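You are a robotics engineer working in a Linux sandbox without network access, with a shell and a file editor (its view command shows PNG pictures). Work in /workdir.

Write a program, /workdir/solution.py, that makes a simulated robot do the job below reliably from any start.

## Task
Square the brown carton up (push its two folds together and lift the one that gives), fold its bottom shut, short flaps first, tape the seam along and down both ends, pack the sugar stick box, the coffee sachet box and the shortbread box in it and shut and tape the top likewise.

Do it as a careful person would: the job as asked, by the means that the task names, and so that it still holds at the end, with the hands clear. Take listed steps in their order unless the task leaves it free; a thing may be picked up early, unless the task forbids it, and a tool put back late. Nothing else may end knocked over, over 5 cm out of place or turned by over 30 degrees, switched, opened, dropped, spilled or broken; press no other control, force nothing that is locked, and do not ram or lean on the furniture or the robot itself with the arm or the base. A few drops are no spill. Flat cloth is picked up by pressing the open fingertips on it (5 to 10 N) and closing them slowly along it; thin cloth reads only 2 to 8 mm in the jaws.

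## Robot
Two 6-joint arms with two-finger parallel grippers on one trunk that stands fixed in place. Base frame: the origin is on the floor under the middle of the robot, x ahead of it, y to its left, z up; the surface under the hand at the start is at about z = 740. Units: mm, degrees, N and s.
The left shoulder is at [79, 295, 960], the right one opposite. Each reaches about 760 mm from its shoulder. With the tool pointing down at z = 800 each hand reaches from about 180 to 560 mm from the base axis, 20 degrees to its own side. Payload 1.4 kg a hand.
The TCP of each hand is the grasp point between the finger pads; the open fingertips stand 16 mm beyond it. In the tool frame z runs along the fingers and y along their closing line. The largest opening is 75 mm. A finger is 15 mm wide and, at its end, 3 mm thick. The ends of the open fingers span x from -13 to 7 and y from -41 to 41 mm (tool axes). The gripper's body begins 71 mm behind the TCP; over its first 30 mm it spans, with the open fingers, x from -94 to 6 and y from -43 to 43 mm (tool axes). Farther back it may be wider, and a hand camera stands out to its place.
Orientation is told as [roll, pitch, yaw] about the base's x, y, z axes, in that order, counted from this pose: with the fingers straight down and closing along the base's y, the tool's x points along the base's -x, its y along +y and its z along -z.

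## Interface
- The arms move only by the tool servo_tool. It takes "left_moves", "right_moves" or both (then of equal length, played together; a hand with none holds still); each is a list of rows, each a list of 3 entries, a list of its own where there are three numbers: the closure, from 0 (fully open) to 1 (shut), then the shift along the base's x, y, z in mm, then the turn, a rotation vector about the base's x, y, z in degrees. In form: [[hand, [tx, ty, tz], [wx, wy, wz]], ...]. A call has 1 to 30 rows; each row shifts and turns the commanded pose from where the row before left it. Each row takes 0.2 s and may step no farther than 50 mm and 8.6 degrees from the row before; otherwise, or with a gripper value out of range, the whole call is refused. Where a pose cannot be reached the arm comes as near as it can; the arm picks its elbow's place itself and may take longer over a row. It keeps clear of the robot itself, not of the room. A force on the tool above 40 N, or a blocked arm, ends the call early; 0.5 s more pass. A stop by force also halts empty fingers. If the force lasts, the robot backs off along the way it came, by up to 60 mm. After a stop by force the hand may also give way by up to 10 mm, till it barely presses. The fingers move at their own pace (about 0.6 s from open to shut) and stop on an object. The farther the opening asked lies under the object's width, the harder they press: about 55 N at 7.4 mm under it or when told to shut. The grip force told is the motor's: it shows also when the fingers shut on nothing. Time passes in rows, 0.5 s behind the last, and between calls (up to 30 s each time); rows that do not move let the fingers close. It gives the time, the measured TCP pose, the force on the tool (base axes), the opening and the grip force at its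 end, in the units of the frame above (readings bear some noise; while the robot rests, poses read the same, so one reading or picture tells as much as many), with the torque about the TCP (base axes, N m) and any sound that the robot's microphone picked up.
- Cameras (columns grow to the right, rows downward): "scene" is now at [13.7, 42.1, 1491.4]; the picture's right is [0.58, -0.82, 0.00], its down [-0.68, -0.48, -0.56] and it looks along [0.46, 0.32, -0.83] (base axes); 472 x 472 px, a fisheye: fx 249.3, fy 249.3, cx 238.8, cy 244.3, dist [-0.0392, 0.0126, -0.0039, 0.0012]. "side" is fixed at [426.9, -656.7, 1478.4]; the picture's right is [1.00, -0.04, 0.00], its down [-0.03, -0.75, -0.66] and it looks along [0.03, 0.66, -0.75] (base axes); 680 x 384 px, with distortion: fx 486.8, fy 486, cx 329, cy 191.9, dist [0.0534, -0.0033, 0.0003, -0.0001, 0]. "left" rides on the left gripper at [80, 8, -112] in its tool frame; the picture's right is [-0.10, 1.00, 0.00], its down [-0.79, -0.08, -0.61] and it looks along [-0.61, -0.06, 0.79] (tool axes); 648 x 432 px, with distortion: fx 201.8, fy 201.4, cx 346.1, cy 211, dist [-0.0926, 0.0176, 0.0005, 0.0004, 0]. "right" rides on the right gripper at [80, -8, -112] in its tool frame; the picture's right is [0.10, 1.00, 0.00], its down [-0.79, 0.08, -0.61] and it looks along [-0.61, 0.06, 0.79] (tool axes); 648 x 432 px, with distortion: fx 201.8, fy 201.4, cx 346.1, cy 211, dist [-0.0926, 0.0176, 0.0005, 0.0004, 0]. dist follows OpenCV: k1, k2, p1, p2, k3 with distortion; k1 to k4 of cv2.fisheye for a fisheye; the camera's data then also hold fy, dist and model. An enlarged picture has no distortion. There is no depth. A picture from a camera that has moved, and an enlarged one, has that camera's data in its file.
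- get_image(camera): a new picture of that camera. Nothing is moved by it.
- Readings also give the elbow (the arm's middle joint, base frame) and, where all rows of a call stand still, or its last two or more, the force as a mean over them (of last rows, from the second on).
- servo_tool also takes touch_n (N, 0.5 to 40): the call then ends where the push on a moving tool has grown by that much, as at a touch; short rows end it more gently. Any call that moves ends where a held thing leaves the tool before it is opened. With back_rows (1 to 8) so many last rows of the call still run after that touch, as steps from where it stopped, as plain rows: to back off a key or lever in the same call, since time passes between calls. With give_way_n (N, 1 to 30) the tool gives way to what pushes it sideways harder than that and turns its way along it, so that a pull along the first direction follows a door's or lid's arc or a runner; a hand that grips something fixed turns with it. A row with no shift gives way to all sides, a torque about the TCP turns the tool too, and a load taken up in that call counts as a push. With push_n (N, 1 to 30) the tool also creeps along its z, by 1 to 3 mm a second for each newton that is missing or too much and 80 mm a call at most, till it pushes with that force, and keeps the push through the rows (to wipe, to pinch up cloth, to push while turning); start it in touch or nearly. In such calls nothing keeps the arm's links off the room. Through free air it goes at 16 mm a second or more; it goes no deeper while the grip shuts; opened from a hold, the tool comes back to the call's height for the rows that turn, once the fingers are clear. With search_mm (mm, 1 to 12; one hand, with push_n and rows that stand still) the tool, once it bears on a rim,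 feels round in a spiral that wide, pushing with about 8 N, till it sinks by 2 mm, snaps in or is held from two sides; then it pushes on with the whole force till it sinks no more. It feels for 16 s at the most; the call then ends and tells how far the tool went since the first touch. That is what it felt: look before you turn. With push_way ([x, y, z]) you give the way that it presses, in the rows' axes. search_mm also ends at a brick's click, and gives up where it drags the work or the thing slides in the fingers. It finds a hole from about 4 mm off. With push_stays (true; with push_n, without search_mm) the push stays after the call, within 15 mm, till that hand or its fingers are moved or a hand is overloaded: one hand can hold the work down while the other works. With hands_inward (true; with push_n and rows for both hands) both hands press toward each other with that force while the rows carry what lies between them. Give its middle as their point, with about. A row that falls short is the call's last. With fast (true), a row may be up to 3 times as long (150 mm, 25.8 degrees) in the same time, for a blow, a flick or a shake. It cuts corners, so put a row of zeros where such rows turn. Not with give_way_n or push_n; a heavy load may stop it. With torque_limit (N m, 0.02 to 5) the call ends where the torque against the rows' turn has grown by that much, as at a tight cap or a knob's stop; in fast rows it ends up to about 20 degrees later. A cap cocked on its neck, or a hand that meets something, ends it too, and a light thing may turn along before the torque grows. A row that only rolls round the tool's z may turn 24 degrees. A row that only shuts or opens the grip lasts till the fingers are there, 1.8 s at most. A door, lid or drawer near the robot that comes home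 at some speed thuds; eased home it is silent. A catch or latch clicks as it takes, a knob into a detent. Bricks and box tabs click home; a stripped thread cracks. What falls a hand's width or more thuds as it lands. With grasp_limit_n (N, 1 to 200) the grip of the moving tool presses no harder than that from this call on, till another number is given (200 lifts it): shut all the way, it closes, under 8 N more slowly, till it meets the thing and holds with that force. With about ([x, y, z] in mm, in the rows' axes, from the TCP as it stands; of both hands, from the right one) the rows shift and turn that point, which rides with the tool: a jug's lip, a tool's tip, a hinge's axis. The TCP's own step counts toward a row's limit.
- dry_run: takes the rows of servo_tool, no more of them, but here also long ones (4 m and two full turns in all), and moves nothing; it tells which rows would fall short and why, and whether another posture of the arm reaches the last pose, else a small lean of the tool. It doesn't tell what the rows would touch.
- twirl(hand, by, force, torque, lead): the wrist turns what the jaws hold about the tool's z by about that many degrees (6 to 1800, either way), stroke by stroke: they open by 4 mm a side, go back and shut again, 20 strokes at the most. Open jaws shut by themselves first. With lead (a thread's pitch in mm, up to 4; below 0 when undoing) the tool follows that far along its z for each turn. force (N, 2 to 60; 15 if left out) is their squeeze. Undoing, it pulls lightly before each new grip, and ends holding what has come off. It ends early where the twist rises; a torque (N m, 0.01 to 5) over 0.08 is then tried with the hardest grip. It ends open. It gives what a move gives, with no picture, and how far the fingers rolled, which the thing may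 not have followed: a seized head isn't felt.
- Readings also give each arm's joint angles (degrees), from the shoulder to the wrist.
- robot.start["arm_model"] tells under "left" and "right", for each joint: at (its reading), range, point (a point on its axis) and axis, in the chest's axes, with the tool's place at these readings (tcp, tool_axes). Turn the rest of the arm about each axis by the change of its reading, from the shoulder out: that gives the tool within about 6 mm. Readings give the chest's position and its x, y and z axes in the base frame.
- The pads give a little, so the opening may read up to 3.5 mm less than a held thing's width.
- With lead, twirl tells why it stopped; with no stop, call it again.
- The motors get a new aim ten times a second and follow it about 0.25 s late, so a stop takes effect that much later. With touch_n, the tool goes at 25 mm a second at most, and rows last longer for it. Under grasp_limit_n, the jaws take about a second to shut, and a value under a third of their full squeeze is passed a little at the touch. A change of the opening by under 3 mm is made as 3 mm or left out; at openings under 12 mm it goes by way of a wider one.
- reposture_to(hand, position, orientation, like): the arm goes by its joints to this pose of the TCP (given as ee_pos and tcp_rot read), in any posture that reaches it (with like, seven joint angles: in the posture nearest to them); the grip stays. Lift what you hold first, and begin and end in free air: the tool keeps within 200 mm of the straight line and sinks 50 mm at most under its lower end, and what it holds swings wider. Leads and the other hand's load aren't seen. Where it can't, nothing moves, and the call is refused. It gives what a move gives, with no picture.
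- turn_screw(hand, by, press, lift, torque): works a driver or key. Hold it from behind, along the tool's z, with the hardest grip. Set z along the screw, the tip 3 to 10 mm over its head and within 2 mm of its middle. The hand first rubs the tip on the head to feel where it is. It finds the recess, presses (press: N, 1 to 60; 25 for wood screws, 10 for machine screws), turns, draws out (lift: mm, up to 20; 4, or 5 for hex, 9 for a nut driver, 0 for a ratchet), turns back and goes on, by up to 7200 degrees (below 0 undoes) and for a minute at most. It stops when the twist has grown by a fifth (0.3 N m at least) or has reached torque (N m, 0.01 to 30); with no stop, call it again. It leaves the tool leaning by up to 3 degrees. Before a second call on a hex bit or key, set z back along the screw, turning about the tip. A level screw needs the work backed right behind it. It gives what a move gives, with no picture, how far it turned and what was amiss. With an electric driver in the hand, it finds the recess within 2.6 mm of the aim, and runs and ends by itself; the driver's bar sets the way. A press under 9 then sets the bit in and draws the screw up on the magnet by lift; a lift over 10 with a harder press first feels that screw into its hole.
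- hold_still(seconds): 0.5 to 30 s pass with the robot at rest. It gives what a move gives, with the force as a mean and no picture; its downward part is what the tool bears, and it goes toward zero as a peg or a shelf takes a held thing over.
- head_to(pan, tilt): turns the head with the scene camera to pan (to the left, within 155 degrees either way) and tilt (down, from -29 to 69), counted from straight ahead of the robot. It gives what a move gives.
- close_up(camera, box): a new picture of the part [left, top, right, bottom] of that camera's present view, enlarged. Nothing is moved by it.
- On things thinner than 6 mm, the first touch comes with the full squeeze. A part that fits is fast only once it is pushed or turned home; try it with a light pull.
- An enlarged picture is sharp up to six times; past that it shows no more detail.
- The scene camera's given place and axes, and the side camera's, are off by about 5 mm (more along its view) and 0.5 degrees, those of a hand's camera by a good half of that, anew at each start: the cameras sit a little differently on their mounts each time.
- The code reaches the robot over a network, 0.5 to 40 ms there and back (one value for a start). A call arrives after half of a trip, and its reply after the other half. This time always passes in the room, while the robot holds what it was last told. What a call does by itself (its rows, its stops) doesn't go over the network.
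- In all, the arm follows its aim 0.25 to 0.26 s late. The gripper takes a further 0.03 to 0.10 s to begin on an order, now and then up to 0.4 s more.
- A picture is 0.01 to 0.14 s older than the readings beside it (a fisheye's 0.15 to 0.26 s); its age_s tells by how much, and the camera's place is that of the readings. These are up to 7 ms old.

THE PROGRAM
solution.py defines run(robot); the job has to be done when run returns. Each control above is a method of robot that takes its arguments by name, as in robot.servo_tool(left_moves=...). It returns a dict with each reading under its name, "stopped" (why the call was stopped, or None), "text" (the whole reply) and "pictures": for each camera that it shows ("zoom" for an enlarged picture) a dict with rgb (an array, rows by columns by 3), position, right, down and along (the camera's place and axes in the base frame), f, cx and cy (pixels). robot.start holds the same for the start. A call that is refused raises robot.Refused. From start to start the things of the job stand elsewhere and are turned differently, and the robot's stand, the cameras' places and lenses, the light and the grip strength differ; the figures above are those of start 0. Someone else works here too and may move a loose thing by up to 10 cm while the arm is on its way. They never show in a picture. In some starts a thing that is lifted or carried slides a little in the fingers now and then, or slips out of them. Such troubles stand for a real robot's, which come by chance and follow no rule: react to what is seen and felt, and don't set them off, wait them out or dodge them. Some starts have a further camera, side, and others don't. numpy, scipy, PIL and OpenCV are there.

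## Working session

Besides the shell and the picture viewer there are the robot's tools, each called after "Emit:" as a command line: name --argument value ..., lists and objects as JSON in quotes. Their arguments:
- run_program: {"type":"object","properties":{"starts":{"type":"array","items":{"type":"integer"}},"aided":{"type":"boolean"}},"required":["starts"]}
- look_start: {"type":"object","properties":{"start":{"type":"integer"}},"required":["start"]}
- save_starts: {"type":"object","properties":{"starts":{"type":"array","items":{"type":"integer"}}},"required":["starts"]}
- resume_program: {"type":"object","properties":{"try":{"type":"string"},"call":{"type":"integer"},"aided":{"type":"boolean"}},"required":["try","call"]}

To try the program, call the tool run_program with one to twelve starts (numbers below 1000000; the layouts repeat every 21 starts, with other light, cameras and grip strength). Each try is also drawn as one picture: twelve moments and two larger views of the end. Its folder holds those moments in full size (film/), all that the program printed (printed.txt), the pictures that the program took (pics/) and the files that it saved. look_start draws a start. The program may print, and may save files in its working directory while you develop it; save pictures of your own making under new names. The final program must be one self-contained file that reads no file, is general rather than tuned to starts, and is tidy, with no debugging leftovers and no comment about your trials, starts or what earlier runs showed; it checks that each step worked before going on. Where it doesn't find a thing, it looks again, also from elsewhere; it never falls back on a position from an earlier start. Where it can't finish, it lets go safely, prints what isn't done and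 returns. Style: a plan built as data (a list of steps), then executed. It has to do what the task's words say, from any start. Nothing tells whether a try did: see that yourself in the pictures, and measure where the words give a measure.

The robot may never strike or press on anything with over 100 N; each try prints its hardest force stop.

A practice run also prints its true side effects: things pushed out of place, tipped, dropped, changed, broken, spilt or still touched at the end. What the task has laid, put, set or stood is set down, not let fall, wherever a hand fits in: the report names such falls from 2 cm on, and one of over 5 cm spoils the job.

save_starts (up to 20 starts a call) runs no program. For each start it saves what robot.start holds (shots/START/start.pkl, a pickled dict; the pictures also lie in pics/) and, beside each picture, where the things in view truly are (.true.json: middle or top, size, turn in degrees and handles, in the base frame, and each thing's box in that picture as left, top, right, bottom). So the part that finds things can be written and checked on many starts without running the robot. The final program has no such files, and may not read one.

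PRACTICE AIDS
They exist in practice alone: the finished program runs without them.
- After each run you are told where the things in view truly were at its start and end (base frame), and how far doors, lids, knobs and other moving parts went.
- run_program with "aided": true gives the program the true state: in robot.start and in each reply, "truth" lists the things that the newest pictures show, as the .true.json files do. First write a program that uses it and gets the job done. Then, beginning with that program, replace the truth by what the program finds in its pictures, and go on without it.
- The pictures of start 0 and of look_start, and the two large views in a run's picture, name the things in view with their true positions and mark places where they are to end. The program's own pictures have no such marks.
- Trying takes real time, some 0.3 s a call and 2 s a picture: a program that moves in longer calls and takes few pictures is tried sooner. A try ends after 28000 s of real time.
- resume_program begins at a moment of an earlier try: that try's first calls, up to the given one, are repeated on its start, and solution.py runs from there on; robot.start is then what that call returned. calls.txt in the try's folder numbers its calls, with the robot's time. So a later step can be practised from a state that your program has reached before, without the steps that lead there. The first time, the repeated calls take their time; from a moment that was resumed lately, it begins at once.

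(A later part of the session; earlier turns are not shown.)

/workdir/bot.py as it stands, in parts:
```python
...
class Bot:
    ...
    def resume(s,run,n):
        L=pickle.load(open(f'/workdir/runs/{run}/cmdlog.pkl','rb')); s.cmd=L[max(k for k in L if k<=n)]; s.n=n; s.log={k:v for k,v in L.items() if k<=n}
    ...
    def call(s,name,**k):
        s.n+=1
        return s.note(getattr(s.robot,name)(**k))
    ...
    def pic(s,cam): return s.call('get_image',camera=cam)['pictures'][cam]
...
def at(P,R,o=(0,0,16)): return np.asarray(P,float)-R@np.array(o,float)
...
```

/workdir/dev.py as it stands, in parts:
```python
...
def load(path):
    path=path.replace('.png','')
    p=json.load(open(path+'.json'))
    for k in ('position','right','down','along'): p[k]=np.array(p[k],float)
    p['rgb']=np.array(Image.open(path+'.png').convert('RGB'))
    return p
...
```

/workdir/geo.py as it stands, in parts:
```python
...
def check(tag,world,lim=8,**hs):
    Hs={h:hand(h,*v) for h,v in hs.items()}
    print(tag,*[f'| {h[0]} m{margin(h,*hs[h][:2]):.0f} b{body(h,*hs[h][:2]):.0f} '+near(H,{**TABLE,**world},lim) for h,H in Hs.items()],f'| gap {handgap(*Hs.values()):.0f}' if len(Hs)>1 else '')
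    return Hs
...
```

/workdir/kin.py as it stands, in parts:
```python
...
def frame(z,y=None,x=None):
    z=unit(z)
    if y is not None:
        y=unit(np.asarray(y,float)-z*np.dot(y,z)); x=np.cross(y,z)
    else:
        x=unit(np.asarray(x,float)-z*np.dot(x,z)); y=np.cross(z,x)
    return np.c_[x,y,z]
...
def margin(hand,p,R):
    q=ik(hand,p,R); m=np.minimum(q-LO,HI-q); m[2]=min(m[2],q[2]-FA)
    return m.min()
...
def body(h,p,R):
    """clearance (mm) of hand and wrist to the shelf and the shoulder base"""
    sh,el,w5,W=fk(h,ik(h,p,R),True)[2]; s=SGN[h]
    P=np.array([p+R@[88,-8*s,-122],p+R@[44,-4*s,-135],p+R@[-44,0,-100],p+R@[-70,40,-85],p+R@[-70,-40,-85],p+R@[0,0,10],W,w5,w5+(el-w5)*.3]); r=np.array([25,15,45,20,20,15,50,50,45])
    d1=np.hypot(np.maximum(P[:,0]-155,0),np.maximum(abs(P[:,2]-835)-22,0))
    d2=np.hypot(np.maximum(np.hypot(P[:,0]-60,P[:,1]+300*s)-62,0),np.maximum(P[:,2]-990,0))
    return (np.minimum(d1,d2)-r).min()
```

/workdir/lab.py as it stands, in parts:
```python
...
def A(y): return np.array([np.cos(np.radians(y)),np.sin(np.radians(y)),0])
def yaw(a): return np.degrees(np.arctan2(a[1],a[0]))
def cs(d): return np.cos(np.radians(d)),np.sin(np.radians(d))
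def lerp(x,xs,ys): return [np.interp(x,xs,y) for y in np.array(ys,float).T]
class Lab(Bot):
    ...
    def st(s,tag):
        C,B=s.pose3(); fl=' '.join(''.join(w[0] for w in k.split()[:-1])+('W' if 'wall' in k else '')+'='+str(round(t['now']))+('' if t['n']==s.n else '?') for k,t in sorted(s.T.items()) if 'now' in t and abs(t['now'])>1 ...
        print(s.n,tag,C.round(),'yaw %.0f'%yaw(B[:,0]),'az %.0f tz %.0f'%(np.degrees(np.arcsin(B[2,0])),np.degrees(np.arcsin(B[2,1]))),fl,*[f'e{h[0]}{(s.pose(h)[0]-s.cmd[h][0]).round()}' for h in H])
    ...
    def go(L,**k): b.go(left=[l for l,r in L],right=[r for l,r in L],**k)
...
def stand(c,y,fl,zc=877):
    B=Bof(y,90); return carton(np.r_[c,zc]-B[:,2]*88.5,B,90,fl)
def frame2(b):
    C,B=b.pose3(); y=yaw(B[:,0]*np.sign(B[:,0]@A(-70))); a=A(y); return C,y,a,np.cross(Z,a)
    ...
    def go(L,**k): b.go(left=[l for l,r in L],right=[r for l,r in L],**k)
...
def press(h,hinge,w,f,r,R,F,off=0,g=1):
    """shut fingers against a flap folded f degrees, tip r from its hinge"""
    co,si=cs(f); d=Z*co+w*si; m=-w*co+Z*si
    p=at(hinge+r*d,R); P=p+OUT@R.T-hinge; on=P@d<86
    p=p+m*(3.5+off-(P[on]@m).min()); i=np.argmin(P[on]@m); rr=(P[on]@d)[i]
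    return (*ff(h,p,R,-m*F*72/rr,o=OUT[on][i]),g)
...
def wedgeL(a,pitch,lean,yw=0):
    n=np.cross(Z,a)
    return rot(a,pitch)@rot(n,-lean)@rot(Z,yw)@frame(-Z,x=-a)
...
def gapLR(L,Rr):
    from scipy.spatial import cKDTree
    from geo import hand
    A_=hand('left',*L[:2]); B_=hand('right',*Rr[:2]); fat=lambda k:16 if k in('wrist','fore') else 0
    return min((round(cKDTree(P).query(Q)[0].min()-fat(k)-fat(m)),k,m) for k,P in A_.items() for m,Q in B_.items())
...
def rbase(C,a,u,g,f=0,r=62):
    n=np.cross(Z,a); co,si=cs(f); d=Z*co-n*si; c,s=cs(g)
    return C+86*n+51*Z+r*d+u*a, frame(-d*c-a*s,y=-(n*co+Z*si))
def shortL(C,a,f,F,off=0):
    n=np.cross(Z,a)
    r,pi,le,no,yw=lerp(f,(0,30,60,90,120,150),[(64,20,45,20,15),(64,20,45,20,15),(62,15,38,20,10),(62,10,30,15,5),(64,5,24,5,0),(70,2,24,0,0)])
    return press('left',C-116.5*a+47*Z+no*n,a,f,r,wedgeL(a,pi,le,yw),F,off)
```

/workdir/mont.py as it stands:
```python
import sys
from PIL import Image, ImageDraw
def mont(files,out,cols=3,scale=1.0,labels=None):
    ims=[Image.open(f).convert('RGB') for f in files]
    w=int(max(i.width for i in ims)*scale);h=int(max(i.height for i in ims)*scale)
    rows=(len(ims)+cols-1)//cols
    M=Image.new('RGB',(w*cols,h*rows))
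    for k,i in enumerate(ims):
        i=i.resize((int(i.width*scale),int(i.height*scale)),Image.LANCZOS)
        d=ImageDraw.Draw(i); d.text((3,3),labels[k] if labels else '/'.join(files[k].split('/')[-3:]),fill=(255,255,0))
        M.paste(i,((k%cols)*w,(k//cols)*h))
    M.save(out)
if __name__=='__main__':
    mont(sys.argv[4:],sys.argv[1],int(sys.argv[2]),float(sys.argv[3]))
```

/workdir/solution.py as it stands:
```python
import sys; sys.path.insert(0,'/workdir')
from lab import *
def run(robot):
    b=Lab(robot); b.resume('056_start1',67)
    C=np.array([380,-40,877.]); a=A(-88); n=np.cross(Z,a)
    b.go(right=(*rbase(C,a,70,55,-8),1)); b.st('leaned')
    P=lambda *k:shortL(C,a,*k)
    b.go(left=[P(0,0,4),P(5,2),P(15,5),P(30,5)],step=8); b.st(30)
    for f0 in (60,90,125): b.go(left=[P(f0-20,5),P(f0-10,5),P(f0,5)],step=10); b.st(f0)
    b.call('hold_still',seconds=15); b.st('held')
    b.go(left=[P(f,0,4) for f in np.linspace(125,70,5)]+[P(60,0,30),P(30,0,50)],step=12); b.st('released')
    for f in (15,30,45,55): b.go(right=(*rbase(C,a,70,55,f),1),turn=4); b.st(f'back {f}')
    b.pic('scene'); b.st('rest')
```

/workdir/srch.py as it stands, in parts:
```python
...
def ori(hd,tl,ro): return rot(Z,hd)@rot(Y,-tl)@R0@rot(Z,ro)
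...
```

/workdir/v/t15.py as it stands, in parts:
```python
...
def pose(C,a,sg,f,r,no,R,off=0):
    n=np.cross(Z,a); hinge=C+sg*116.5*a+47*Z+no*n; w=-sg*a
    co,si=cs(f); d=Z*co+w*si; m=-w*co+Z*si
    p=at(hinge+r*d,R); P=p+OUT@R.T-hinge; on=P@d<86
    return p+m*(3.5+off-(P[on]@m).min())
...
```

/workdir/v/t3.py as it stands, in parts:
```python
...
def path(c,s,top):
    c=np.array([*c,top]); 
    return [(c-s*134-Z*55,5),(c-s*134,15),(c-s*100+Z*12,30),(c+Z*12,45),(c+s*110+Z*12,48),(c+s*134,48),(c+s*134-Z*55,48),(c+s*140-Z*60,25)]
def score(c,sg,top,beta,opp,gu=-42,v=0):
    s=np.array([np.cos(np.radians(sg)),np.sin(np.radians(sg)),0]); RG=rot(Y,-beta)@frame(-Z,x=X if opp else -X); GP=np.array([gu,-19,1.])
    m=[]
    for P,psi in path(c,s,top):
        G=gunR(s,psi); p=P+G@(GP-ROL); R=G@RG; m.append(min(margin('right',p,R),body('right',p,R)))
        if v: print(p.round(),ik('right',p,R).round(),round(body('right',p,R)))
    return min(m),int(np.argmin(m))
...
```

```bash
cd /workdir
cat v/t3.py; cat runs/019_start11/solution.py; cat runs/017_start11/solution.py; ls runs/017_start11/pics runs/016*/pics | head -40
```

```text
import sys; sys.path.insert(0,'/workdir')
from geo import *; from gun import gunR,ROL
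def path(c,s,top):
    c=np.array([*c,top]); 
    return [(c-s*134-Z*55,5),(c-s*134,15),(c-s*100+Z*12,30),(c+Z*12,45),(c+s*110+Z*12,48),(c+s*134,48),(c+s*134-Z*55,48),(c+s*140-Z*60,25)]
def score(c,sg,top,beta,opp,gu=-42,v=0):
    s=np.array([np.cos(np.radians(sg)),np.sin(np.radians(sg)),0]); RG=rot(Y,-beta)@frame(-Z,x=X if opp else -X); GP=np.array([gu,-19,1.])
    m=[]
    for P,psi in path(c,s,top):
        G=gunR(s,psi); p=P+G@(GP-ROL); R=G@RG; m.append(min(margin('right',p,R),body('right',p,R)))
        if v: print(p.round(),ik('right',p,R).round(),round(body('right',p,R)))
    return min(m),int(np.argmin(m))
if __name__=='__main__':
 for opp,sgs in ((0,range(135,226,15)),(1,range(75,181,15))):
  for beta in (10,25,40):
    print('opp',opp,'beta',beta,list(sgs))
    for c in ((400,-60),(400,-160),(470,-60),(470,-160),(400,-260)):
        print('  ',c,' '.join('%4d/%-4d'%(score(c,sg,932,beta,opp)[0],score(c,sg,846,beta,opp)[0]) for sg in sgs))
 score((430,-100),180,932,40,0,v=1); score((430,-100),165,932,25,0,v=1)
import sys,warnings; sys.path.insert(0,'/workdir'); warnings.simplefilter('ignore')
from gun import *
def run(robot):
    b=Bot(robot); b.resume('018_start11',32)
    s=-X
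    def mv(P,psi,tag='',**k):
        b.go(right=gpose(P,s,psi),tag=tag,**k); P2,G=roller(*b.pose('right')); print('    roller',P2,'u',np.round(G[:,0],2).tolist())
    def look():
        P=roller(*b.pose('right'))[0]
        b.pic('side'); b.zoom('side',P+[20,0,20],40); b.pic('scene'); b.zoom('scene',P+[20,0,0],40)
        print([ {k:v for k,v in t.items() if k!='handles'} for k,t in b.T.items() if 'tape' in k and t['n']==b.n])
    b.go(left=[([330,-60,850],),([200,400,1000],R0)],step=45)
    look()
    mv([330,-280,840],30,step=10); look()
    mv([330,-280,900],80,step=20); look()
import sys,warnings; sys.path.insert(0,'/workdir'); warnings.simplefilter('ignore')
from bot import *
def run(robot):
    b=Bot(robot)
    b.call('head_to',pan=-15,tilt=50)
    c=np.array([540,-490,769.]); y=np.radians(9); u=np.array([np.cos(y),np.sin(y),0]); v=np.cross(Z,u)
    G=c-u*42-v*19-Z*2
    R=rot(v,-40)@frame(-Z,x=-u); print(R[:,2])
    b.go(left=(np.array([200,500,1000.]),rot(Z,50)@R0,0),right=[(G+Z*150-u*60,R,0.3)],step=45,turn=8); b.pic('right')
    b.go(right=[(G+Z*60-u*20,),(G+Z*0,R,0.3)],step=25); b.pic('right')
    b.go(right=[(None,None,1),(None,None,1)])
    print(b.T.get('red tape gun'))
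    b.go(right=[(G+Z*150-u*50,)]); b.pic('right'); b.pic('side'); b.pic('scene')
    b.zoom('scene',G+Z*150+u*50,60)
    print(b.T.get('red tape gun'))
runs/016_start11/pics:
000_left.json
000_left.png
000_right.json
000_right.png
000_scene.json
000_scene.png
000_side.json
000_side.png
003_right.json
003_right.png
006_right.json
006_right.png
009_right.json
009_right.png
010_side.json
010_side.png
011_scene.json
011_scene.png
012_zoom.json
012_zoom.png

runs/017_start11/pics:
000_left.json
000_left.png
000_right.json
000_right.png
000_scene.json
000_scene.png
000_side.json
000_side.png
003_right.json
003_right.png
006_right.json
006_right.png
009_right.json
009_right.png
010_side.json
010_side.png
011_scene.json
```

```bash
cd /workdir; python3 mont.py v/a.png 2 1 runs/017_start11/pics/003_right.png runs/017_start11/pics/012_zoom.png $(ls runs/019_start11/pics/*zoom.png | tail -4); cat runs/019_start11/printed.txt | cut -c1-600 | tail -12; python3 -c "
import json
d=json.load(open('shots/11/pics/000_scene.true.json'))
for t in d['things']:
    if 'tape' in t['name'] or 'inside' in t['name']: print(t)
print([k for k in d])"
```

```text
#33 t=27.6  l p[203.7 398.1 996.8] e[ 3.7 -1.9 -3.2] er[-0.1  0.1 -0.2] F[ 2.  -1.  -1.1] w0.0 
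[{'name': 'red tape gun', 'centre': [322.0, -281.0, 905.0], 'size': [307.0, 125.0, 58.0], 'yaw': 1.0, 'tilt': 91, 'foot_top_z': [748.0, 1063.0], 'n': 37}]
#38 t=30.2  r p[ 260.6 -282.1 1000.2] e[ -4.9  -2.1 -14.5] er[-2.5  1.9  1.2] F[-0.1  0.7 -6.3] w21.8 
    roller [ 319.3 -288.3  823.6] u [0.47, -0.03, -0.88]
[{'name': 'red tape gun', 'centre': [294.0, -282.0, 967.0], 'size': [307.0, 125.0, 58.0], 'yaw': -4.0, 'tilt': 87, 'foot_top_z': [801.0, 1132.0], 'n': 42}]
!! margin  right -5.5 8 9 [-80.5  16.7 150.   93.5  41.4 -75. ]
#43 t=31.7  r p[ 224.5 -283.   983.2] e[69.7 -3.  20.3] er[-3.5 35.2  0.5] F[ 3.1 -0.6 -2.2] w21.8  right hand out of reach, approached as far as the arm can: row 4 (row 4: the arm would meet the robot's body; short by 13.0 mm and 5.0 degrees)
    roller [ 331.6 -288.5  831. ] u [0.71, -0.02, -0.71]
[{'name': 'red tape gun', 'centre': [265.0, -281.0, 961.0], 'size': [307.0, 125.0, 58.0], 'yaw': -1.0, 'tilt': 86, 'foot_top_z': [808.0, 1115.0], 'n': 47}]
{'name': 'brown carton inside', 'top': [321.0, -139.0, 828.0], 'size': [228.0, 158.0], 'yaw': -88.0}
{'name': 'red tape gun', 'centre': [540.0, -490.0, 769.0], 'size': [307.0, 125.0, 58.0], 'yaw': 9.0, 'tilt': 0, 'foot_top_z': [740.0, 798.0], 'handles': [[450.0, -521.0, 769.0]], 'box': [273, 123, 312, 165]}
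['time_s', 'things']
```

View /workdir/v/a.png

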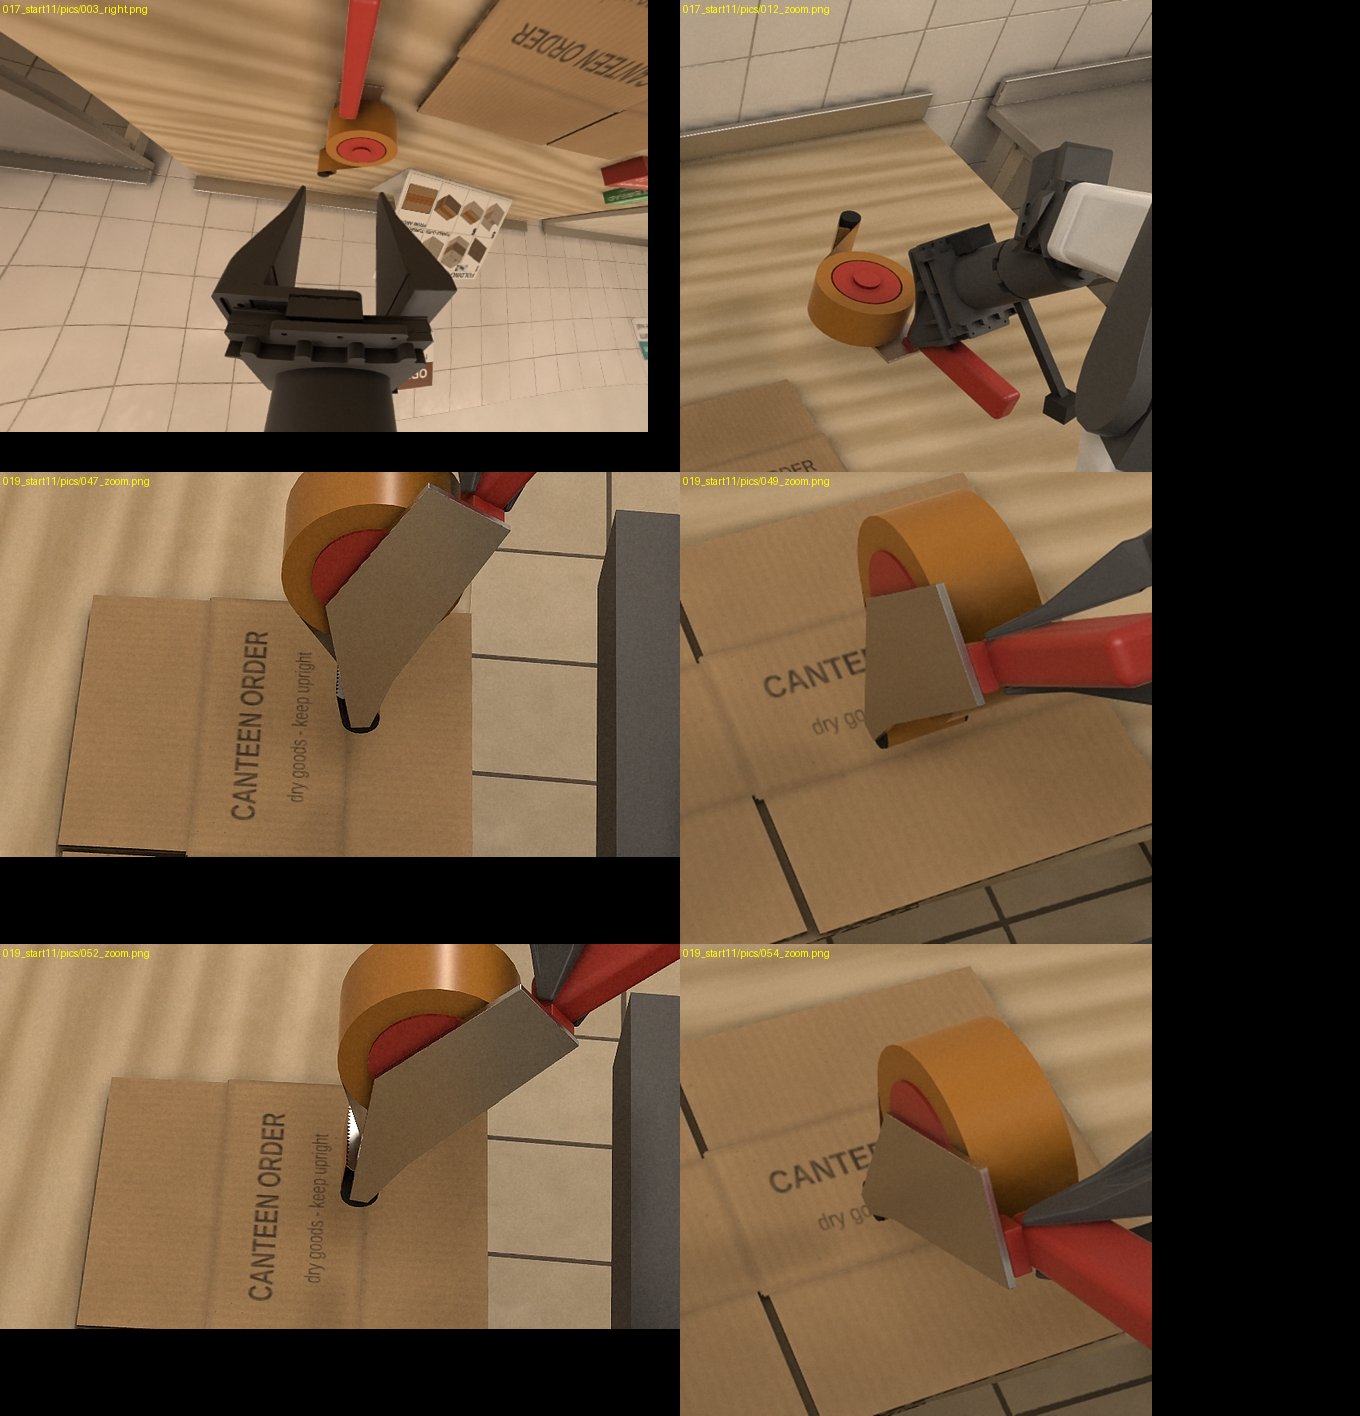

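```bash
cd /workdir; cat > v/t18.py <<'E'
import sys; sys.path.insert(0,'/workdir/v'); sys.path.insert(0,'/workdir')
from t3 import *
print('stroke: bottom/top margins')
for beta in (10,20,30):
    sgs=(90,100,110,120,130); print('beta',beta,sgs)
    for c in ((380,-40),(380,-110),(430,-40),(430,-110),(430,-180),(480,-110)):
        print('  ',c,' '.join('%4d(%d)/%-3d(%d)'%(*score(c,sg,932,beta,1),*score(c,sg,846,beta,1)) for sg in sgs))
print('pick-up, opposite grasp')
for G in ((450,-450),(400,-400),(500,-480),(380,-520)):
  for beta in (10,20,30):
    o=[]
    for y in (20,35,50,65,80,95):
        B=rot(Z,y); R=B@rot(Y,-beta)@frame(-Z,x=X); p=np.r_[G,768.]; Rn=B@rot(Y,-40)@frame(-Z,x=-X); o.append((round(min(margin('right',p,R),margin('right',p+Z*100,R))),round(margin('right',p,Rn))))
    print(G,beta,o)
E
python3 v/t18.py
```

```text
stroke: bottom/top margins
beta 10 (90, 100, 110, 120, 130)
   (380, -40)  -47(5)/-20(5)   14(5)/14 (5)   19(5)/19 (5)   25(5)/18 (6)   31(5)/17 (6)
   (380, -110)   10(5)/9  (0)   15(5)/13 (0)   20(5)/18 (0)   26(5)/18 (6)   32(5)/17 (6)
   (430, -40)  -51(5)/-26(5)   18(5)/18 (5)   25(5)/25 (5)   31(5)/31 (5)   39(5)/36 (6)
   (430, -110)   15(5)/15 (5)   21(5)/21 (5)   27(5)/27 (5)   33(5)/32 (2)   39(7)/26 (3)
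   (430, -180)   18(5)/16 (0)   24(5)/22 (0)   29(5)/27 (2)   36(5)/22 (3)   28(6)/14 (7)
   (480, -110)   19(5)/19 (5)   26(5)/26 (5)   33(5)/33 (5)   40(5)/35 (6)   44(7)/27 (6)
beta 20 (90, 100, 110, 120, 130)
   (380, -40) -130(5)/-100(5)  -65(5)/-33(5)   16(5)/16 (5)   21(5)/21 (5)   26(5)/26 (5)
   (380, -110)  -59(5)/-26(5)   14(5)/14 (5)   17(5)/17 (5)   21(5)/21 (5)   26(5)/26 (5)
   (430, -40) -124(5)/-94(5)  -60(5)/-29(5)   20(5)/20 (5)   26(5)/26 (5)   32(5)/32 (5)
   (430, -110)  -54(5)/-22(5)   17(5)/17 (5)   22(5)/22 (5)   27(5)/27 (5)   34(5)/34 (5)
   (430, -180)   15(5)/15 (5)   20(5)/20 (5)   24(5)/24 (5)   30(5)/30 (5)   36(5)/24 (7)
   (480, -110)  -60(5)/-30(5)   21(5)/21 (5)   27(5)/27 (5)   33(5)/33 (5)   41(5)/40 (3)
beta 30 (90, 100, 110, 120, 130)
   (380, -40) -182(5)/-152(5) -127(5)/-95(5)  -68(5)/-33(5)   16(5)/20 (5)   24(5)/24 (5)
   (380, -110) -115(5)/-83(5)  -61(5)/-25(5)   11(5)/18 (5)   21(5)/21 (5)   24(5)/24 (5)
   (430, -40) -185(5)/-156(5) -124(5)/-92(5)  -62(5)/-27(5)   24(5)/24 (5)   28(5)/28 (5)
   (430, -110) -118(5)/-85(5)  -58(5)/-22(5)   21(5)/21 (5)   25(5)/25 (5)   29(5)/29 (5)
   (430, -180)  -52(5)/-15(5)   20(5)/20 (5)   23(5)/23 (5)   26(5)/26 (5)   31(5)/31 (5)
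   (480, -110) -124(5)/-92(5)  -61(5)/-27(5)   24(5)/24 (5)   29(5)/29 (5)   35(5)/35 (5)
pick-up, opposite grasp
(450, -450) 10 [(-14, 55), (3, 52), (19, 40), (27, 20), (22, 2), (16, -14)]
(450, -450) 20 [(-12, 55), (5, 52), (22, 40), (27, 20), (17, 2), (7, -14)]
(450, -450) 30 [(-11, 55), (8, 52), (26, 40), (25, 20), (11, 2), (-4, -14)]
(400, -400) 10 [(-18, 37), (-1, 44), (16, 43), (31, 24), (31, 5), (27, -11)]
(400, -400) 20 [(-15, 37), (3, 44), (20, 43), (36, 24), (28, 5), (21, -11)]
(400, -400) 30 [(-14, 37), (5, 44), (24, 43), (36, 24), (24, 5), (13, -11)]
(500, -480) 10 [(-14, 59), (3, 52), (19, 40), (16, 20), (7, 2), (-16, -23)]
(500, -480) 20 [(-12, 59), (5, 52), (22, 40), (15, 20), (-2, 2), (-35, -23)]
(500, -480) 30 [(-12, 59), (7, 52), (25, 40), (13, 20), (-20, 2), (-53, -23)]
(380, -520) 10 [(2, 53), (18, 41), (32, 21), (26, 3), (21, -13), (17, -26)]
(380, -520) 20 [(5, 53), (22, 41), (32, 21), (23, 3), (14, -13), (6, -26)]
(380, -520) 30 [(7, 53), (25, 41), (30, 21), (17, 3), (5, -13), (-7, -26)]
```

```bash
cd /workdir; cat >> lab.py <<'E'
def frontL(C,a,f,F,off=0):
    n=np.cross(Z,a); r,tl=lerp(f,(0,30,60,90),[(66,50),(64,50),(60,45),(55,38)])
    return press('left',C-82.5*n+51*Z-55*a,n,f,r,ori(yaw(n)-25,tl,0),F,off)
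def backR(C,a,f,F,off=0):
    n=np.cross(Z,a); r,tl=lerp(f,(0,30,60,90),[(66,35),(64,35),(60,32),(55,28)])
    return press('right',C+82.5*n+51*Z+60*a,-n,f,r,ori(yaw(n)+15,tl,0),F,off)
def holdL(T,a,u,F,off=0,lean=50):
    R=wedgeL(a,0,lean); return (*ff('left',at(T+u*a+Z*(5+off),R),R,-Z*F),0)
GP=np.array([-45,-19,0.]); ROL=np.array([141.5,-50.5,0.]); RGO=rot(Y,-15)@frame(-Z,x=X); RGN=rot(Y,-40)@frame(-Z,x=-X)
def gunR(s,psi):
    c,si=cs(psi); u=-Z*c-s*si; v=-s*c+Z*si
    return np.c_[u,v,np.cross(u,v)]
def gunff(p,R,F=(0,0,0),RG=RGO):
    G=R@RG.T; W=4*Z; M=np.cross(G@(np.array([30,0,-3])-GP)/1000,W)+np.cross(G@(ROL-GP)/1000,F)
    return (*ff('right',p,R,W+F,(0,0,0),M),1)
def gunat(P,s,psi,F=(0,0,0)):
    G=gunR(s,psi); return gunff(P+G@(GP-ROL),G@RGO,np.asarray(F,float))
def roller(b):
    p,R=b.pose('right'); G=R@RGO.T; return p+G@(ROL-GP),G
E
cat > solution.py <<'E'
import sys; sys.path.insert(0,'/workdir')
from lab import *
def run(robot):
    b=Lab(robot); b.resume('058_start1',78)
    C=np.array([380,-40,877.]); a=A(-88)
    b.go(right=(*rbase(C,a,70,55,30),1),turn=4)
    C=np.array([420,-110,877.]); a=A(-70); n=np.cross(Z,a)
    b.go(right=(*rbase(C,a,70,55,30),1),step=10,turn=3); b.st('placed')
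    P=lambda *k:frontL(C,a,*k)
    p,R,_=P(0,0,30); b.go(left=[(p-a*120,R,1),(p,R,1)],step=30,turn=8); b.st('beside')
    b.go(left=[P(0,0,4),P(5,2),P(15,6),P(30,6)],step=8); b.st(30)
    for f0 in (60,90): b.go(left=[P(f0-20,6),P(f0-10,6),P(f0,6)],step=10); b.st(f0)
    b.go(left=P(90,12)); b.st('pinned')
    p,R=rbase(C,a,70,55,28); b.go(right=[(p,R,.6),(p,R,.6),(p-R[:,2]*70,R,.6)]); b.st('let go')
    Q=lambda *k:backR(C,a,*k)
    p,R,_=Q(25,0,25); b.go(right=[(p+a*90+Z*30,R,1),(p,R,1)],step=30,turn=8); b.st('behind')
    for f0 in (45,65,90): b.go(right=[Q(f0-20,3),Q(f0-10,6),Q(f0,6)],step=10); b.st(f0)
    b.go(right=Q(90,10)); b.call('hold_still',seconds=10); b.st('held')
    b.go(left=[P(f,0,4) for f in (80,60,45)]+[P(35,0,30)],right=[Q(f,0,4) for f in (80,60,45)]+[Q(35,0,30)],step=12); b.st('released')
    C,y,a,n=frame2(b); T=C+Z*54.5
    b.go(left=holdL(T,a,-75,0,95),right=(np.array([420,-400,950.]),ori(18,40,0),0),step=35,turn=8); b.st('over')
    b.go(left=[holdL(T,a,-75,0,50),holdL(T,a,-75,10,25),holdL(T,a,-75,14,0)],step=8); b.st('flat')
    b.call('head_to',pan=-25,tilt=55); b.pic('scene'); b.pic('right'); print([t for k,t in b.T.items() if 'tape' in k])
    c=np.array([602,-469,768.]); B=rot(Z,18); G=c+B@GP; R=B@RGN
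    b.go(right=[(G-R[:,2]*80,R,.2),(G,R,.2)],step=25); b.go(right=[(None,None,.6),(None,None,1)]); print(b.r['right_grip_width'])
    G2=np.array([450,-470,768.]); B2=rot(Z,55)
    b.go(right=[gunff(G+Z*15,R,RG=RGN),gunff(G2+Z*15,B2@RGN,RG=RGN),(G2,B2@RGN,1)],step=20,turn=5)
    R=B2@RGN; R2=B2@RGO; b.go(right=[(G2,R,.3),(G2,R,.3),(G2+Z*90,R,.3)]); b.pic('right'); print([t for k,t in b.T.items() if 'tape' in k])
    b.go(right=[(G2+Z*110,B2@rot(Y,-15)@R0@rot(Z,-0),.3),(G2+Z*110,rot(Z,-35)@R0,.3),(G2+Z*110,R2,.3),(G2,R2,.3)],turn=8.5)
    b.go(right=[(None,None,.6),(None,None,1)]); print(b.r['right_grip_width'])
    b.go(right=[gunff(G2+Z*40,R2),gunff(G2+Z*150,R2)],step=20); b.pic('scene'); b.pic('right'); print([t for k,t in b.T.items() if 'tape' in k]); b.st('gun up')
E
```

```text
(no output)
```

Emit:
resume_program --try "058_start1" --call 78 --aided true

```text
start 1: the program crashed; ended at 315 s after 15 calls; force stops 0; side effects: order carton back bottom is still touched; picture: runs/059_start1/film.png
truly, at the start (base frame, mm): brown carton middle [471.0, -60.0, 742.0], turned -88.0 degrees; sugar stick box middle [330.0, 179.0, 758.0], turned 31.0 degrees; brown carton inside top [427.0, -62.0, 828.0], turned -88.0 degrees; coffee sachet box middle [462.0, 197.0, 760.0], turned -97.0 degrees; shortbread box middle [582.0, 190.0, 757.0], turned 12.0 degrees; brown carton left bottom flap middle [380.0, -29.0, 749.0], turned to 0.0 degrees (shut 90.0, open 0.0); brown carton front bottom flap middle [377.0, -64.0, 742.0], turned to 0.0 degrees (shut 90.0, open 0.0); brown carton back bottom flap middle [384.0, -234.0, 752.0], turned to 0.0 degrees (shut 90.0, open 0.0); brown carton left wall middle [470.0, -25.0, 749.0], turned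 to 2.0 degrees (shut 90.0, open 0.0); brown carton right bottom flap middle [390.0, -269.0, 745.0], turned to -0.0 degrees (shut 90.0, open 0.0); brown carton back wall middle [478.0, -230.0, 752.0], turned to 178.0 degrees (shut 90.0, open 0.0); brown carton left top flap middle [559.0, -21.0, 749.0], turned to 0.0 degrees (shut 90.0, open 0.0); brown carton right wall middle [480.0, -265.0, 745.0], turned to 2.0 degrees (shut 90.0, open 0.0); brown carton front top flap middle [565.0, -56.0, 742.0], turned to 0.0 degrees (shut 90.0, open 0.0); brown carton back top flap middle [572.0, -226.0, 752.0], turned to 0.0 degrees (shut 90.0, open 0.0); brown carton right top flap middle [570.0, -261.0, 745.0], turned to -0.0 degrees (shut 90.0, open 0.0)
truly, at the end (base frame, mm): brown carton middle [426.0, -19.0, 919.0], turned -146.0 degrees; sugar stick box middle [330.0, 179.0, 758.0], turned 31.0 degrees; brown carton inside top [493.0, -80.0, 955.0], turned -146.0 degrees; shortbread box middle [582.0, 190.0, 757.0], turned 12.0 degrees; brown carton back bottom flap middle [554.0, -136.0, 997.0], turned to 10.7 degrees (shut 90.0, open 0.0); brown carton right wall middle [385.0, -152.0, 981.0], turned to 88.2 degrees (shut 90.0, open 0.0); brown carton right bottom flap middle [438.0, -119.0, 1001.0], turned to 87.1 degrees (shut 90.0, open 0.0); brown carton right top flap middle [345.0, -175.0, 904.0], turned to 0.0 degrees (shut 90.0, open 0.0); brown carton back wall middle [517.0, -167.0, 917.0], turned to 91.8 degrees (shut 90.0, open 0.0); brown carton front bottom flap middle [469.0, 4.0, 999.0], turned to 2.9 degrees (shut 90.0, open 0.0); brown carton left bottom flap middle [552.0, -39.0, 924.0], turned to 78.7 degrees (shut 90.0, open 0.0); brown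 carton front top flap middle [384.0, -44.0, 839.0], turned to -0.2 degrees (shut 90.0, open 0.0); brown carton back top flap middle [475.0, -191.0, 837.0], turned to 0.5 degrees (shut 90.0, open 0.0); brown carton left wall middle [558.0, -35.0, 855.0], turned to 88.2 degrees (shut 90.0, open 0.0); brown carton left top flap middle [517.0, -59.0, 779.0], turned to 1.2 degrees (shut 90.0, open 0.0); leaflet middle [819.0, -107.0, 873.0], turned -82.0 degrees
truly, parts that move: brown carton left bottom flap turns from 90 (shut) to 0 (open) degrees: 0 at the start, -0.6 to 130.4 on the way, 78.7 at the end; brown carton front bottom flap turns from 90 (shut) to 0 (open) degrees: 0 at the start, -0.9 to 19.2 on the way, 2.9 at the end; brown carton back bottom flap turns from 90 (shut) to 0 (open) degrees: 0 at the start, -2.8 to 53.4 on the way, 10.7 at the end; brown carton left wall turns from 90 (shut) to 0 (open) degrees: 2 at the start, 2 to 92.1 on the way, 88.2 at the end; brown carton right bottom flap turns from 90 (shut) to 0 (open) degrees: -0 at the start, -0 to 88.9 on the way, 87.1 at the end; brown carton back wall turns from 90 (shut) to 0 (open) degrees: 178 at the start, 87.9 to 178 on the way, 91.8 at the end; brown carton left top flap turns from 90 (shut) to 0 (open) degrees: 0 at the start, 0 to 2.3 on the way, 1.2 at the end; brown carton right wall turns from 90 (shut) to 0 (open) degrees: 2 at the start, 2 to 92.1 on the way, 88.2 at the end
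.] er[0. 0. 0.]
81 beside [ 418. -100.  879.] yaw -73 az 0 tz -88 bb=30 lb=82 lW=88 rb=88 el[ 0. -1.  1.] er[ 0. -0.  0.]
82 30 [437. -99. 882.] yaw -74 az 0 tz -86 bb=32 lb=82 lW=88 rb=88 el[-26. -16.  -8.] er[12. -0.  3.]
83 60 [ 444. -101.  883.] yaw -75 az 0 tz -86 bb=32 fb=6 ft=-4 lb=82 lW=88 rb=88 el[-26. -25.  21.] er[16. -3.  4.]
84 90 [ 446. -102.  883.] yaw -76 az 0 tz -86 bb=32 fb=15 ft=-4 lb=84 lW=89 rb=87 el[-12. -23.  35.] er[16. -3.  4.]
85 pinned [ 446. -102.  883.] yaw -76 az 0 tz -85 bb=33 fb=19 ft=-4 lb=84 lW=89 rb=87 el[  3. -38.  55.] er[16. -3.  4.]
!! margin  right -19.6 4 5 [  -5.7   39.8   54.    98.8   31.3 -137.6]
!!  None ['right hand out of reach, approached as far as the arm can: row 1 (row 1: joint 6 at its end (1 is at the shoulder); short by 12.0 mm and 2.0 degrees)']
86 let go [470. -92. 876.] yaw -92 az 0 tz -90 bb=33 fb=8 lb=84 lW=89 rb=87 el[ 3. -8.  7.] er[0. 0. 0.]
87 behind [ 484. -118.  926.] yaw -144 az 31 tz -58 bb=21 bt=4 fb=5 lb=80 lW=88 rb=87 el[-12.  16.   3.] er[ 13. -32.  38.]
88 45 [ 478. -123.  924.] yaw -149 az 26 tz -62 bb=25 bt=5 fb=4 lb=80 lW=88 rb=88 el[-18.  23.   0.] er[ 61. -19.  82.]
89 65 [ 478. -124.  923.] yaw -149 az 26 tz -62 bb=27 bt=6 fb=3 lb=81 lW=88 rb=88 el[-17.  23.   0.] er[ 64. -16.  94.]
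90 90 [ 482. -126.  923.] yaw -149 az 26 tz -62 bb=30 bt=7 lb=81 lW=88 rb=88 el[-13.  18.  -0.] er[ 62. -17. 111.]
92 held [ 486. -127.  924.] yaw -150 az 27 tz -61 bb=32 bt=9 fb=2 lb=82 lt=2 lW=88 rb=88 el[-8. 16.  0.] er[ 75. -13. 123.]
93 released [472. -93. 918.] yaw -146 az 31 tz -59 bb=11 fb=3 lb=79 lW=88 rb=87 el[-1.  1. -8.] er[15. -2. 39.]
Traceback (most recent call last):
  File "solution.py", line 21, in run
    b.go(left=holdL(T,a,-75,0,95),right=(np.array([420,-400,950.]),ori(18,40,0),0),step=35,turn=8); b.st('over')
              ~~~~~^^^^^^^^^^^^^^
  File "/workdir/lab.py", line 150, in holdL
    R=wedgeL(a,0,lean); return (*ff('left',at(T+u*a+Z*(5+off),R),R,-Z*F),0)
                                 ~~^^^^^^^^^^^^^^^^^^^^^^^^^^^^^^^^^^^^^
  File "/workdir/kin.py", line 55, in ff
    assert margin(h,p,R)>0,('ik',h,p,ik(h,p,R))
           ^^^^^^^^^^^^^^^
AssertionError: ('ik', 'left', array([ 543.8,  -44.4, 1082.8]), array([  27. ,   90. , -213.6,    0. ,   47.9, -130.6]))
```

```bash
cd /workdir
cat >> lab.py <<'E'
def lgrip(C,a,side,u,g,f=0,r=62):
    n=np.cross(Z,a); co,si=cs(f); d=Z*co-side*n*si; c,s=cs(g)
    return C+side*85*n+51*Z+r*d+u*a, frame(-d*c+a*s,y=n*co+side*Z*si)
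def frontR(C,a,f,F,off=0):
    n=np.cross(Z,a)
    return press('right',C-82.5*n+51*Z+60*a,n,f,56,ori(yaw(n)+25,42,0),F,off)
def backL(C,a,f,F,off=0,u=-75):
    n=np.cross(Z,a); co,si=cs(f); r=np.interp(f,(30,90),(60,44)); R=wedgeL(a,0,52); m=n*co+Z*si
    Q=C+82.5*n+51*Z+u*a+r*(Z*co-n*si)+m*(6+off)
    return (*ff('left',at(Q,R,(0,38,14)),R,-m*F*72/r),0)
E
cat > v/t19.py <<'E'
import sys; sys.path.insert(0,'/workdir')
from lab import *
for zc in (877,791):
 for c,y in (((380,-40),-88),((420,-110),-70),((420,-80),-75)):
  a=A(y); C=np.r_[c,zc]; print(zc,c,y)
  for g in (50,60,70):
    print('  g',g,[[round(min(margin('left',*P),body('left',*P))) for f in (-8,20,40,58) for P in [lgrip(C,a,side,-85,g,f)]] for side in (-1,1)], gapLR(lgrip(C,a,-1,-85,g,58),frontR(C,a,58,0,10)),[gapLR(lgrip(C,a,1,-85,g,f),frontR(C,a,90,12))[0] for f in (0,30,58)])
  print('  ',[round(margin('right',*frontR(C,a,f,6)[:2])) for f in (55,90)],[(round(margin('left',*backL(C,a,f,6)[:2])),gapLR(backL(C,a,f,6),frontR(C,a,90,12))[0]) for f in (30,60,90)])
a=A(-70); C=np.r_[420,-110,877]
for f in (0,30,58):
    check(f'front {f}',stand(C[:2],-70,{'lb':88,'rb':88,'fb':f}),10,left=(*lgrip(C,a,-1,-85,60,f),3))
    check(f'back {f}',stand(C[:2],-70,{'lb':88,'rb':88,'fb':90,'bb':f}),10,left=(*lgrip(C,a,1,-85,60,f),3),right=(*frontR(C,a,90,0)[:2],0))
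for f in (30,60,90): check(f'back {f}',stand(C[:2],-70,{'lb':88,'rb':88,'fb':90,'bb':f}),10,left=(*backL(C,a,f,0)[:2],75))
E
python3 v/t19.py
```

```text
877 (380, -40) -88
  g 50 [[50, 36, 14, -11], [22, 53, 47, 30]] (123, 'f-tip', 'f+tip') [170, 125, 104]
  g 60 [[42, 30, 21, 9], [31, 41, 44, 28]] (123, 'f+tip', 'f+tip') [170, 140, 117]
  g 70 [[33, 23, 15, 9], [22, 31, 37, 29]] (123, 'f+tip', 'f+tip') [170, 144, 126]
   [49, 45] [(41, 110), (44, 115), (48, 123)]
877 (420, -110) -70
  g 50 [[63, 53, 36, 22], [50, 73, 57, 45]] (123, 'f-tip', 'f+tip') [161, 112, 90]
  g 60 [[51, 52, 37, 25], [46, 64, 50, 39]] (123, 'f+tip', 'f+tip') [161, 126, 104]
  g 70 [[41, 47, 40, 31], [42, 55, 44, 35]] (123, 'f+tip', 'f+tip') [161, 132, 114]
   [56, 52] [(57, 101), (61, 107), (62, 111)]
877 (420, -80) -75
  g 50 [[57, 46, 31, 18], [41, 66, 53, 40]] (123, 'f-tip', 'f+tip') [165, 117, 94]
  g 60 [[47, 43, 29, 18], [40, 57, 47, 35]] (123, 'f+tip', 'f+tip') [165, 132, 108]
  g 70 [[37, 41, 30, 21], [34, 48, 43, 33]] (123, 'f+tip', 'f+tip') [165, 137, 118]
   [55, 51] [(51, 103), (54, 109), (58, 114)]
791 (380, -40) -88
  g 50 [[35, 37, 28, 4], [40, 53, 37, 24]] (123, 'f-tip', 'f+tip') [180, 130, 110]
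  g 60 [[27, 30, 21, 14], [31, 41, 35, 21]] (123, 'f+tip', 'f+tip') [180, 147, 124]
  g 70 [[20, 23, 15, 9], [22, 31, 34, 14]] (123, 'f+tip', 'f+tip') [180, 153, 135]
   [34, 32] [(41, 119), (44, 124), (48, 130)]
791 (420, -110) -70
  g 50 [[49, 53, 36, 22], [51, 61, 48, 36]] (123, 'f-tip', 'f+tip') [168, 112, 89]
  g 60 [[39, 48, 37, 25], [46, 53, 42, 24]] (123, 'f+tip', 'f+tip') [169, 129, 105]
  g 70 [[31, 39, 40, 31], [42, 47, 32, 13]] (123, 'f+tip', 'f+tip') [169, 137, 117]
   [42, 40] [(57, 106), (56, 113), (53, 116)]
791 (420, -80) -75
  g 50 [[43, 46, 31, 18], [46, 61, 44, 32]] (123, 'f-tip', 'f+tip') [174, 119, 95]
  g 60 [[34, 43, 29, 18], [40, 54, 39, 22]] (123, 'f+tip', 'f+tip') [174, 137, 111]
  g 70 [[26, 38, 30, 21], [34, 48, 34, 12]] (123, 'f+tip', 'f+tip') [174, 144, 123]
   [41, 39] [(51, 110), (54, 116), (53, 120)]
front 0 | l m54 b138 f-/fb:-2 f-tip/fb:-2 f+/fb:1 f+tip/fb:1 
back 0 | l m52 b240 f+/bb:-2 f+tip/bb:-2 f-/bb:1 f-tip/bb:1 | r m55 b163 f+tip/fb:0 f-tip/fb:0 f+tip/rb:2 f-tip/rb:2 f+/fb:9 f-/fb:9 | gap 145
front 30 | l m44 b146 f-/fb:-2 f-tip/fb:-2 f+/fb:1 f+tip/fb:1 
back 30 | l m56 b181 f+/bb:-2 f+tip/bb:-1 f-/bb:1 f-tip/bb:1 | r m55 b163 f+tip/fb:0 f-tip/fb:0 f+tip/rb:2 f-tip/rb:2 f+/fb:9 f-/fb:9 | gap 111
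front 58 | l m25 b146 f-/fb:-2 f-tip/fb:-1 f+/fb:1 rail/bb:1 f+tip/fb:2 
back 58 | l m39 b130 f+/bb:-1 f+tip/bb:-1 f-/bb:2 f-tip/bb:2 | r m55 b163 f+tip/fb:0 f-tip/fb:0 f+tip/rb:2 f-tip/rb:2 f+/fb:9 f-/fb:9 | gap 115
back 30 | l m62 b228 f+tip/bb:-2 f+/bb:0 
back 60 | l m63 b201 f+tip/bb:-2 f+/bb:1 
back 90 | l m63 b188 f+tip/lb:-2 f-tip/lb:-2 f+tip/bb:-1 f-tip/fb:-1 f+/bb:3 f-/fb:3 f+/lb:6 f-/lb:6 
```

```bash
cd /workdir; cat > solution.py <<'E'
import sys; sys.path.insert(0,'/workdir')
from lab import *
def run(robot):
    b=Lab(robot); b.resume('058_start1',73)
    C=np.array([380,-40,877.]); a=A(-88); n=np.cross(Z,a)
    P=lambda *k:shortL(C,a,*k)
    b.go(left=[P(135,5),P(146,5)],step=10); b.call('hold_still',seconds=15); b.st('held')
    b.go(left=[P(f,0,4) for f in np.linspace(146,80,5)]+[P(60,0,30),P(30,0,50)],step=12); b.st('released')
    G=lambda f:lgrip(C,a,-1,-88,68,f)
    p,R=G(0); b.go(left=[(p-R[:,2]*110+Z*20,R,0),(p,R,0)],step=25,turn=8); b.go(left=[(p,R,.5),(p,R,1)]); b.st('gripped')
    p,R=rbase(C,a,70,55,-8); b.go(right=[(p,R,.6),(p,R,.6),(p-R[:,2]*80-n*20,R,.6),(np.array([330,-290,1040.]),ori(45,42,0),1)],turn=8); b.st('right off')
    C=np.array([420,-110,877.]); a=A(-70); n=np.cross(Z,a)
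    b.go(left=(*G(0),1),step=10,turn=3); b.st('placed')
    b.go(left=[(*G(f),1) for f in np.linspace(0,58,7)],turn=4); b.st('bent')
    Q=lambda *k:frontR(C,a,*k)
    b.go(right=[Q(50,0,40),Q(58,0,6),Q(60,2)],step=15,turn=8); b.st('on it')
    p,R=G(58); b.go(left=[(p,R,.6),(p,R,.6),(p-R[:,2]*90,R,.6)]); b.st('let go')
    b.go(right=[Q(65,5),Q(75,6),Q(90,6),Q(90,12)],step=8); b.st('pinned')
    G=lambda f:lgrip(C,a,1,-85,60,f)
    p,R=G(0); b.go(left=[(p-R[:,2]*110,R,0),(p,R,0)],step=25,turn=8); b.go(left=[(p,R,.5),(p,R,1)]); b.st('gripped')
    b.go(left=[(*G(f),1) for f in np.linspace(0,62,7)],turn=4); b.call('hold_still',seconds=4); b.st('bent')
    p,R=G(35); b.go(left=[(p,R,1),(p,R,.6),(p,R,.6),(p-R[:,2]*90,R,.6)],turn=8); b.st('let go')
    P=lambda *k:backL(C,a,*k)
    p,R,_=P(32,0,20); b.go(left=[(p-a*70+Z*20,R,0),(p,R,0)],step=25,turn=8); b.st('behind')
    for f0 in (50,70,90): b.go(left=[P(f0-15,4),P(f0,6)],step=8); b.st(f0)
    T=C+Z*54.5; b.go(left=holdL(T,a,-75,14,0,52)); b.st('hold')
    b.go(right=[Q(80,0,20),Q(60,0,40),(np.array([420,-400,950.]),ori(18,40,0),0)],step=30,turn=8); b.st('flat')
    b.call('head_to',pan=-25,tilt=55); b.pic('scene'); b.pic('right'); print([t for k,t in b.T.items() if 'tape' in k])
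    c=np.array([602,-469,768.]); B=rot(Z,18); G=c+B@GP; R=B@RGN
    b.go(right=[(G-R[:,2]*80,R,.2),(G,R,.2)],step=25); b.go(right=[(None,None,.6),(None,None,1)]); print(b.r['right_grip_width'])
    G2=np.array([450,-470,768.]); B2=rot(Z,55)
    b.go(right=[gunff(G+Z*15,R,RG=RGN),gunff(G2+Z*15,B2@RGN,RG=RGN),(G2,B2@RGN,1)],step=20,turn=5)
    R=B2@RGN; R2=B2@RGO; b.go(right=[(G2,R,.3),(G2,R,.3),(G2+Z*90,R,.3)]); b.pic('right'); print([t for k,t in b.T.items() if 'tape' in k])
    b.go(right=[(G2+Z*110,B2@R0,.3),(G2+Z*110,rot(Z,-35)@R0,.3),(G2+Z*110,R2,.3),(G2,R2,.3)],turn=8.5)
    b.go(right=[(None,None,.6),(None,None,1)]); print(b.r['right_grip_width'])
    b.go(right=[gunff(G2+Z*40,R2),gunff(G2+Z*150,R2)],step=20); b.pic('scene'); b.pic('right'); print([t for k,t in b.T.items() if 'tape' in k]); b.st('gun up')
E
```

```text
(no output)
```

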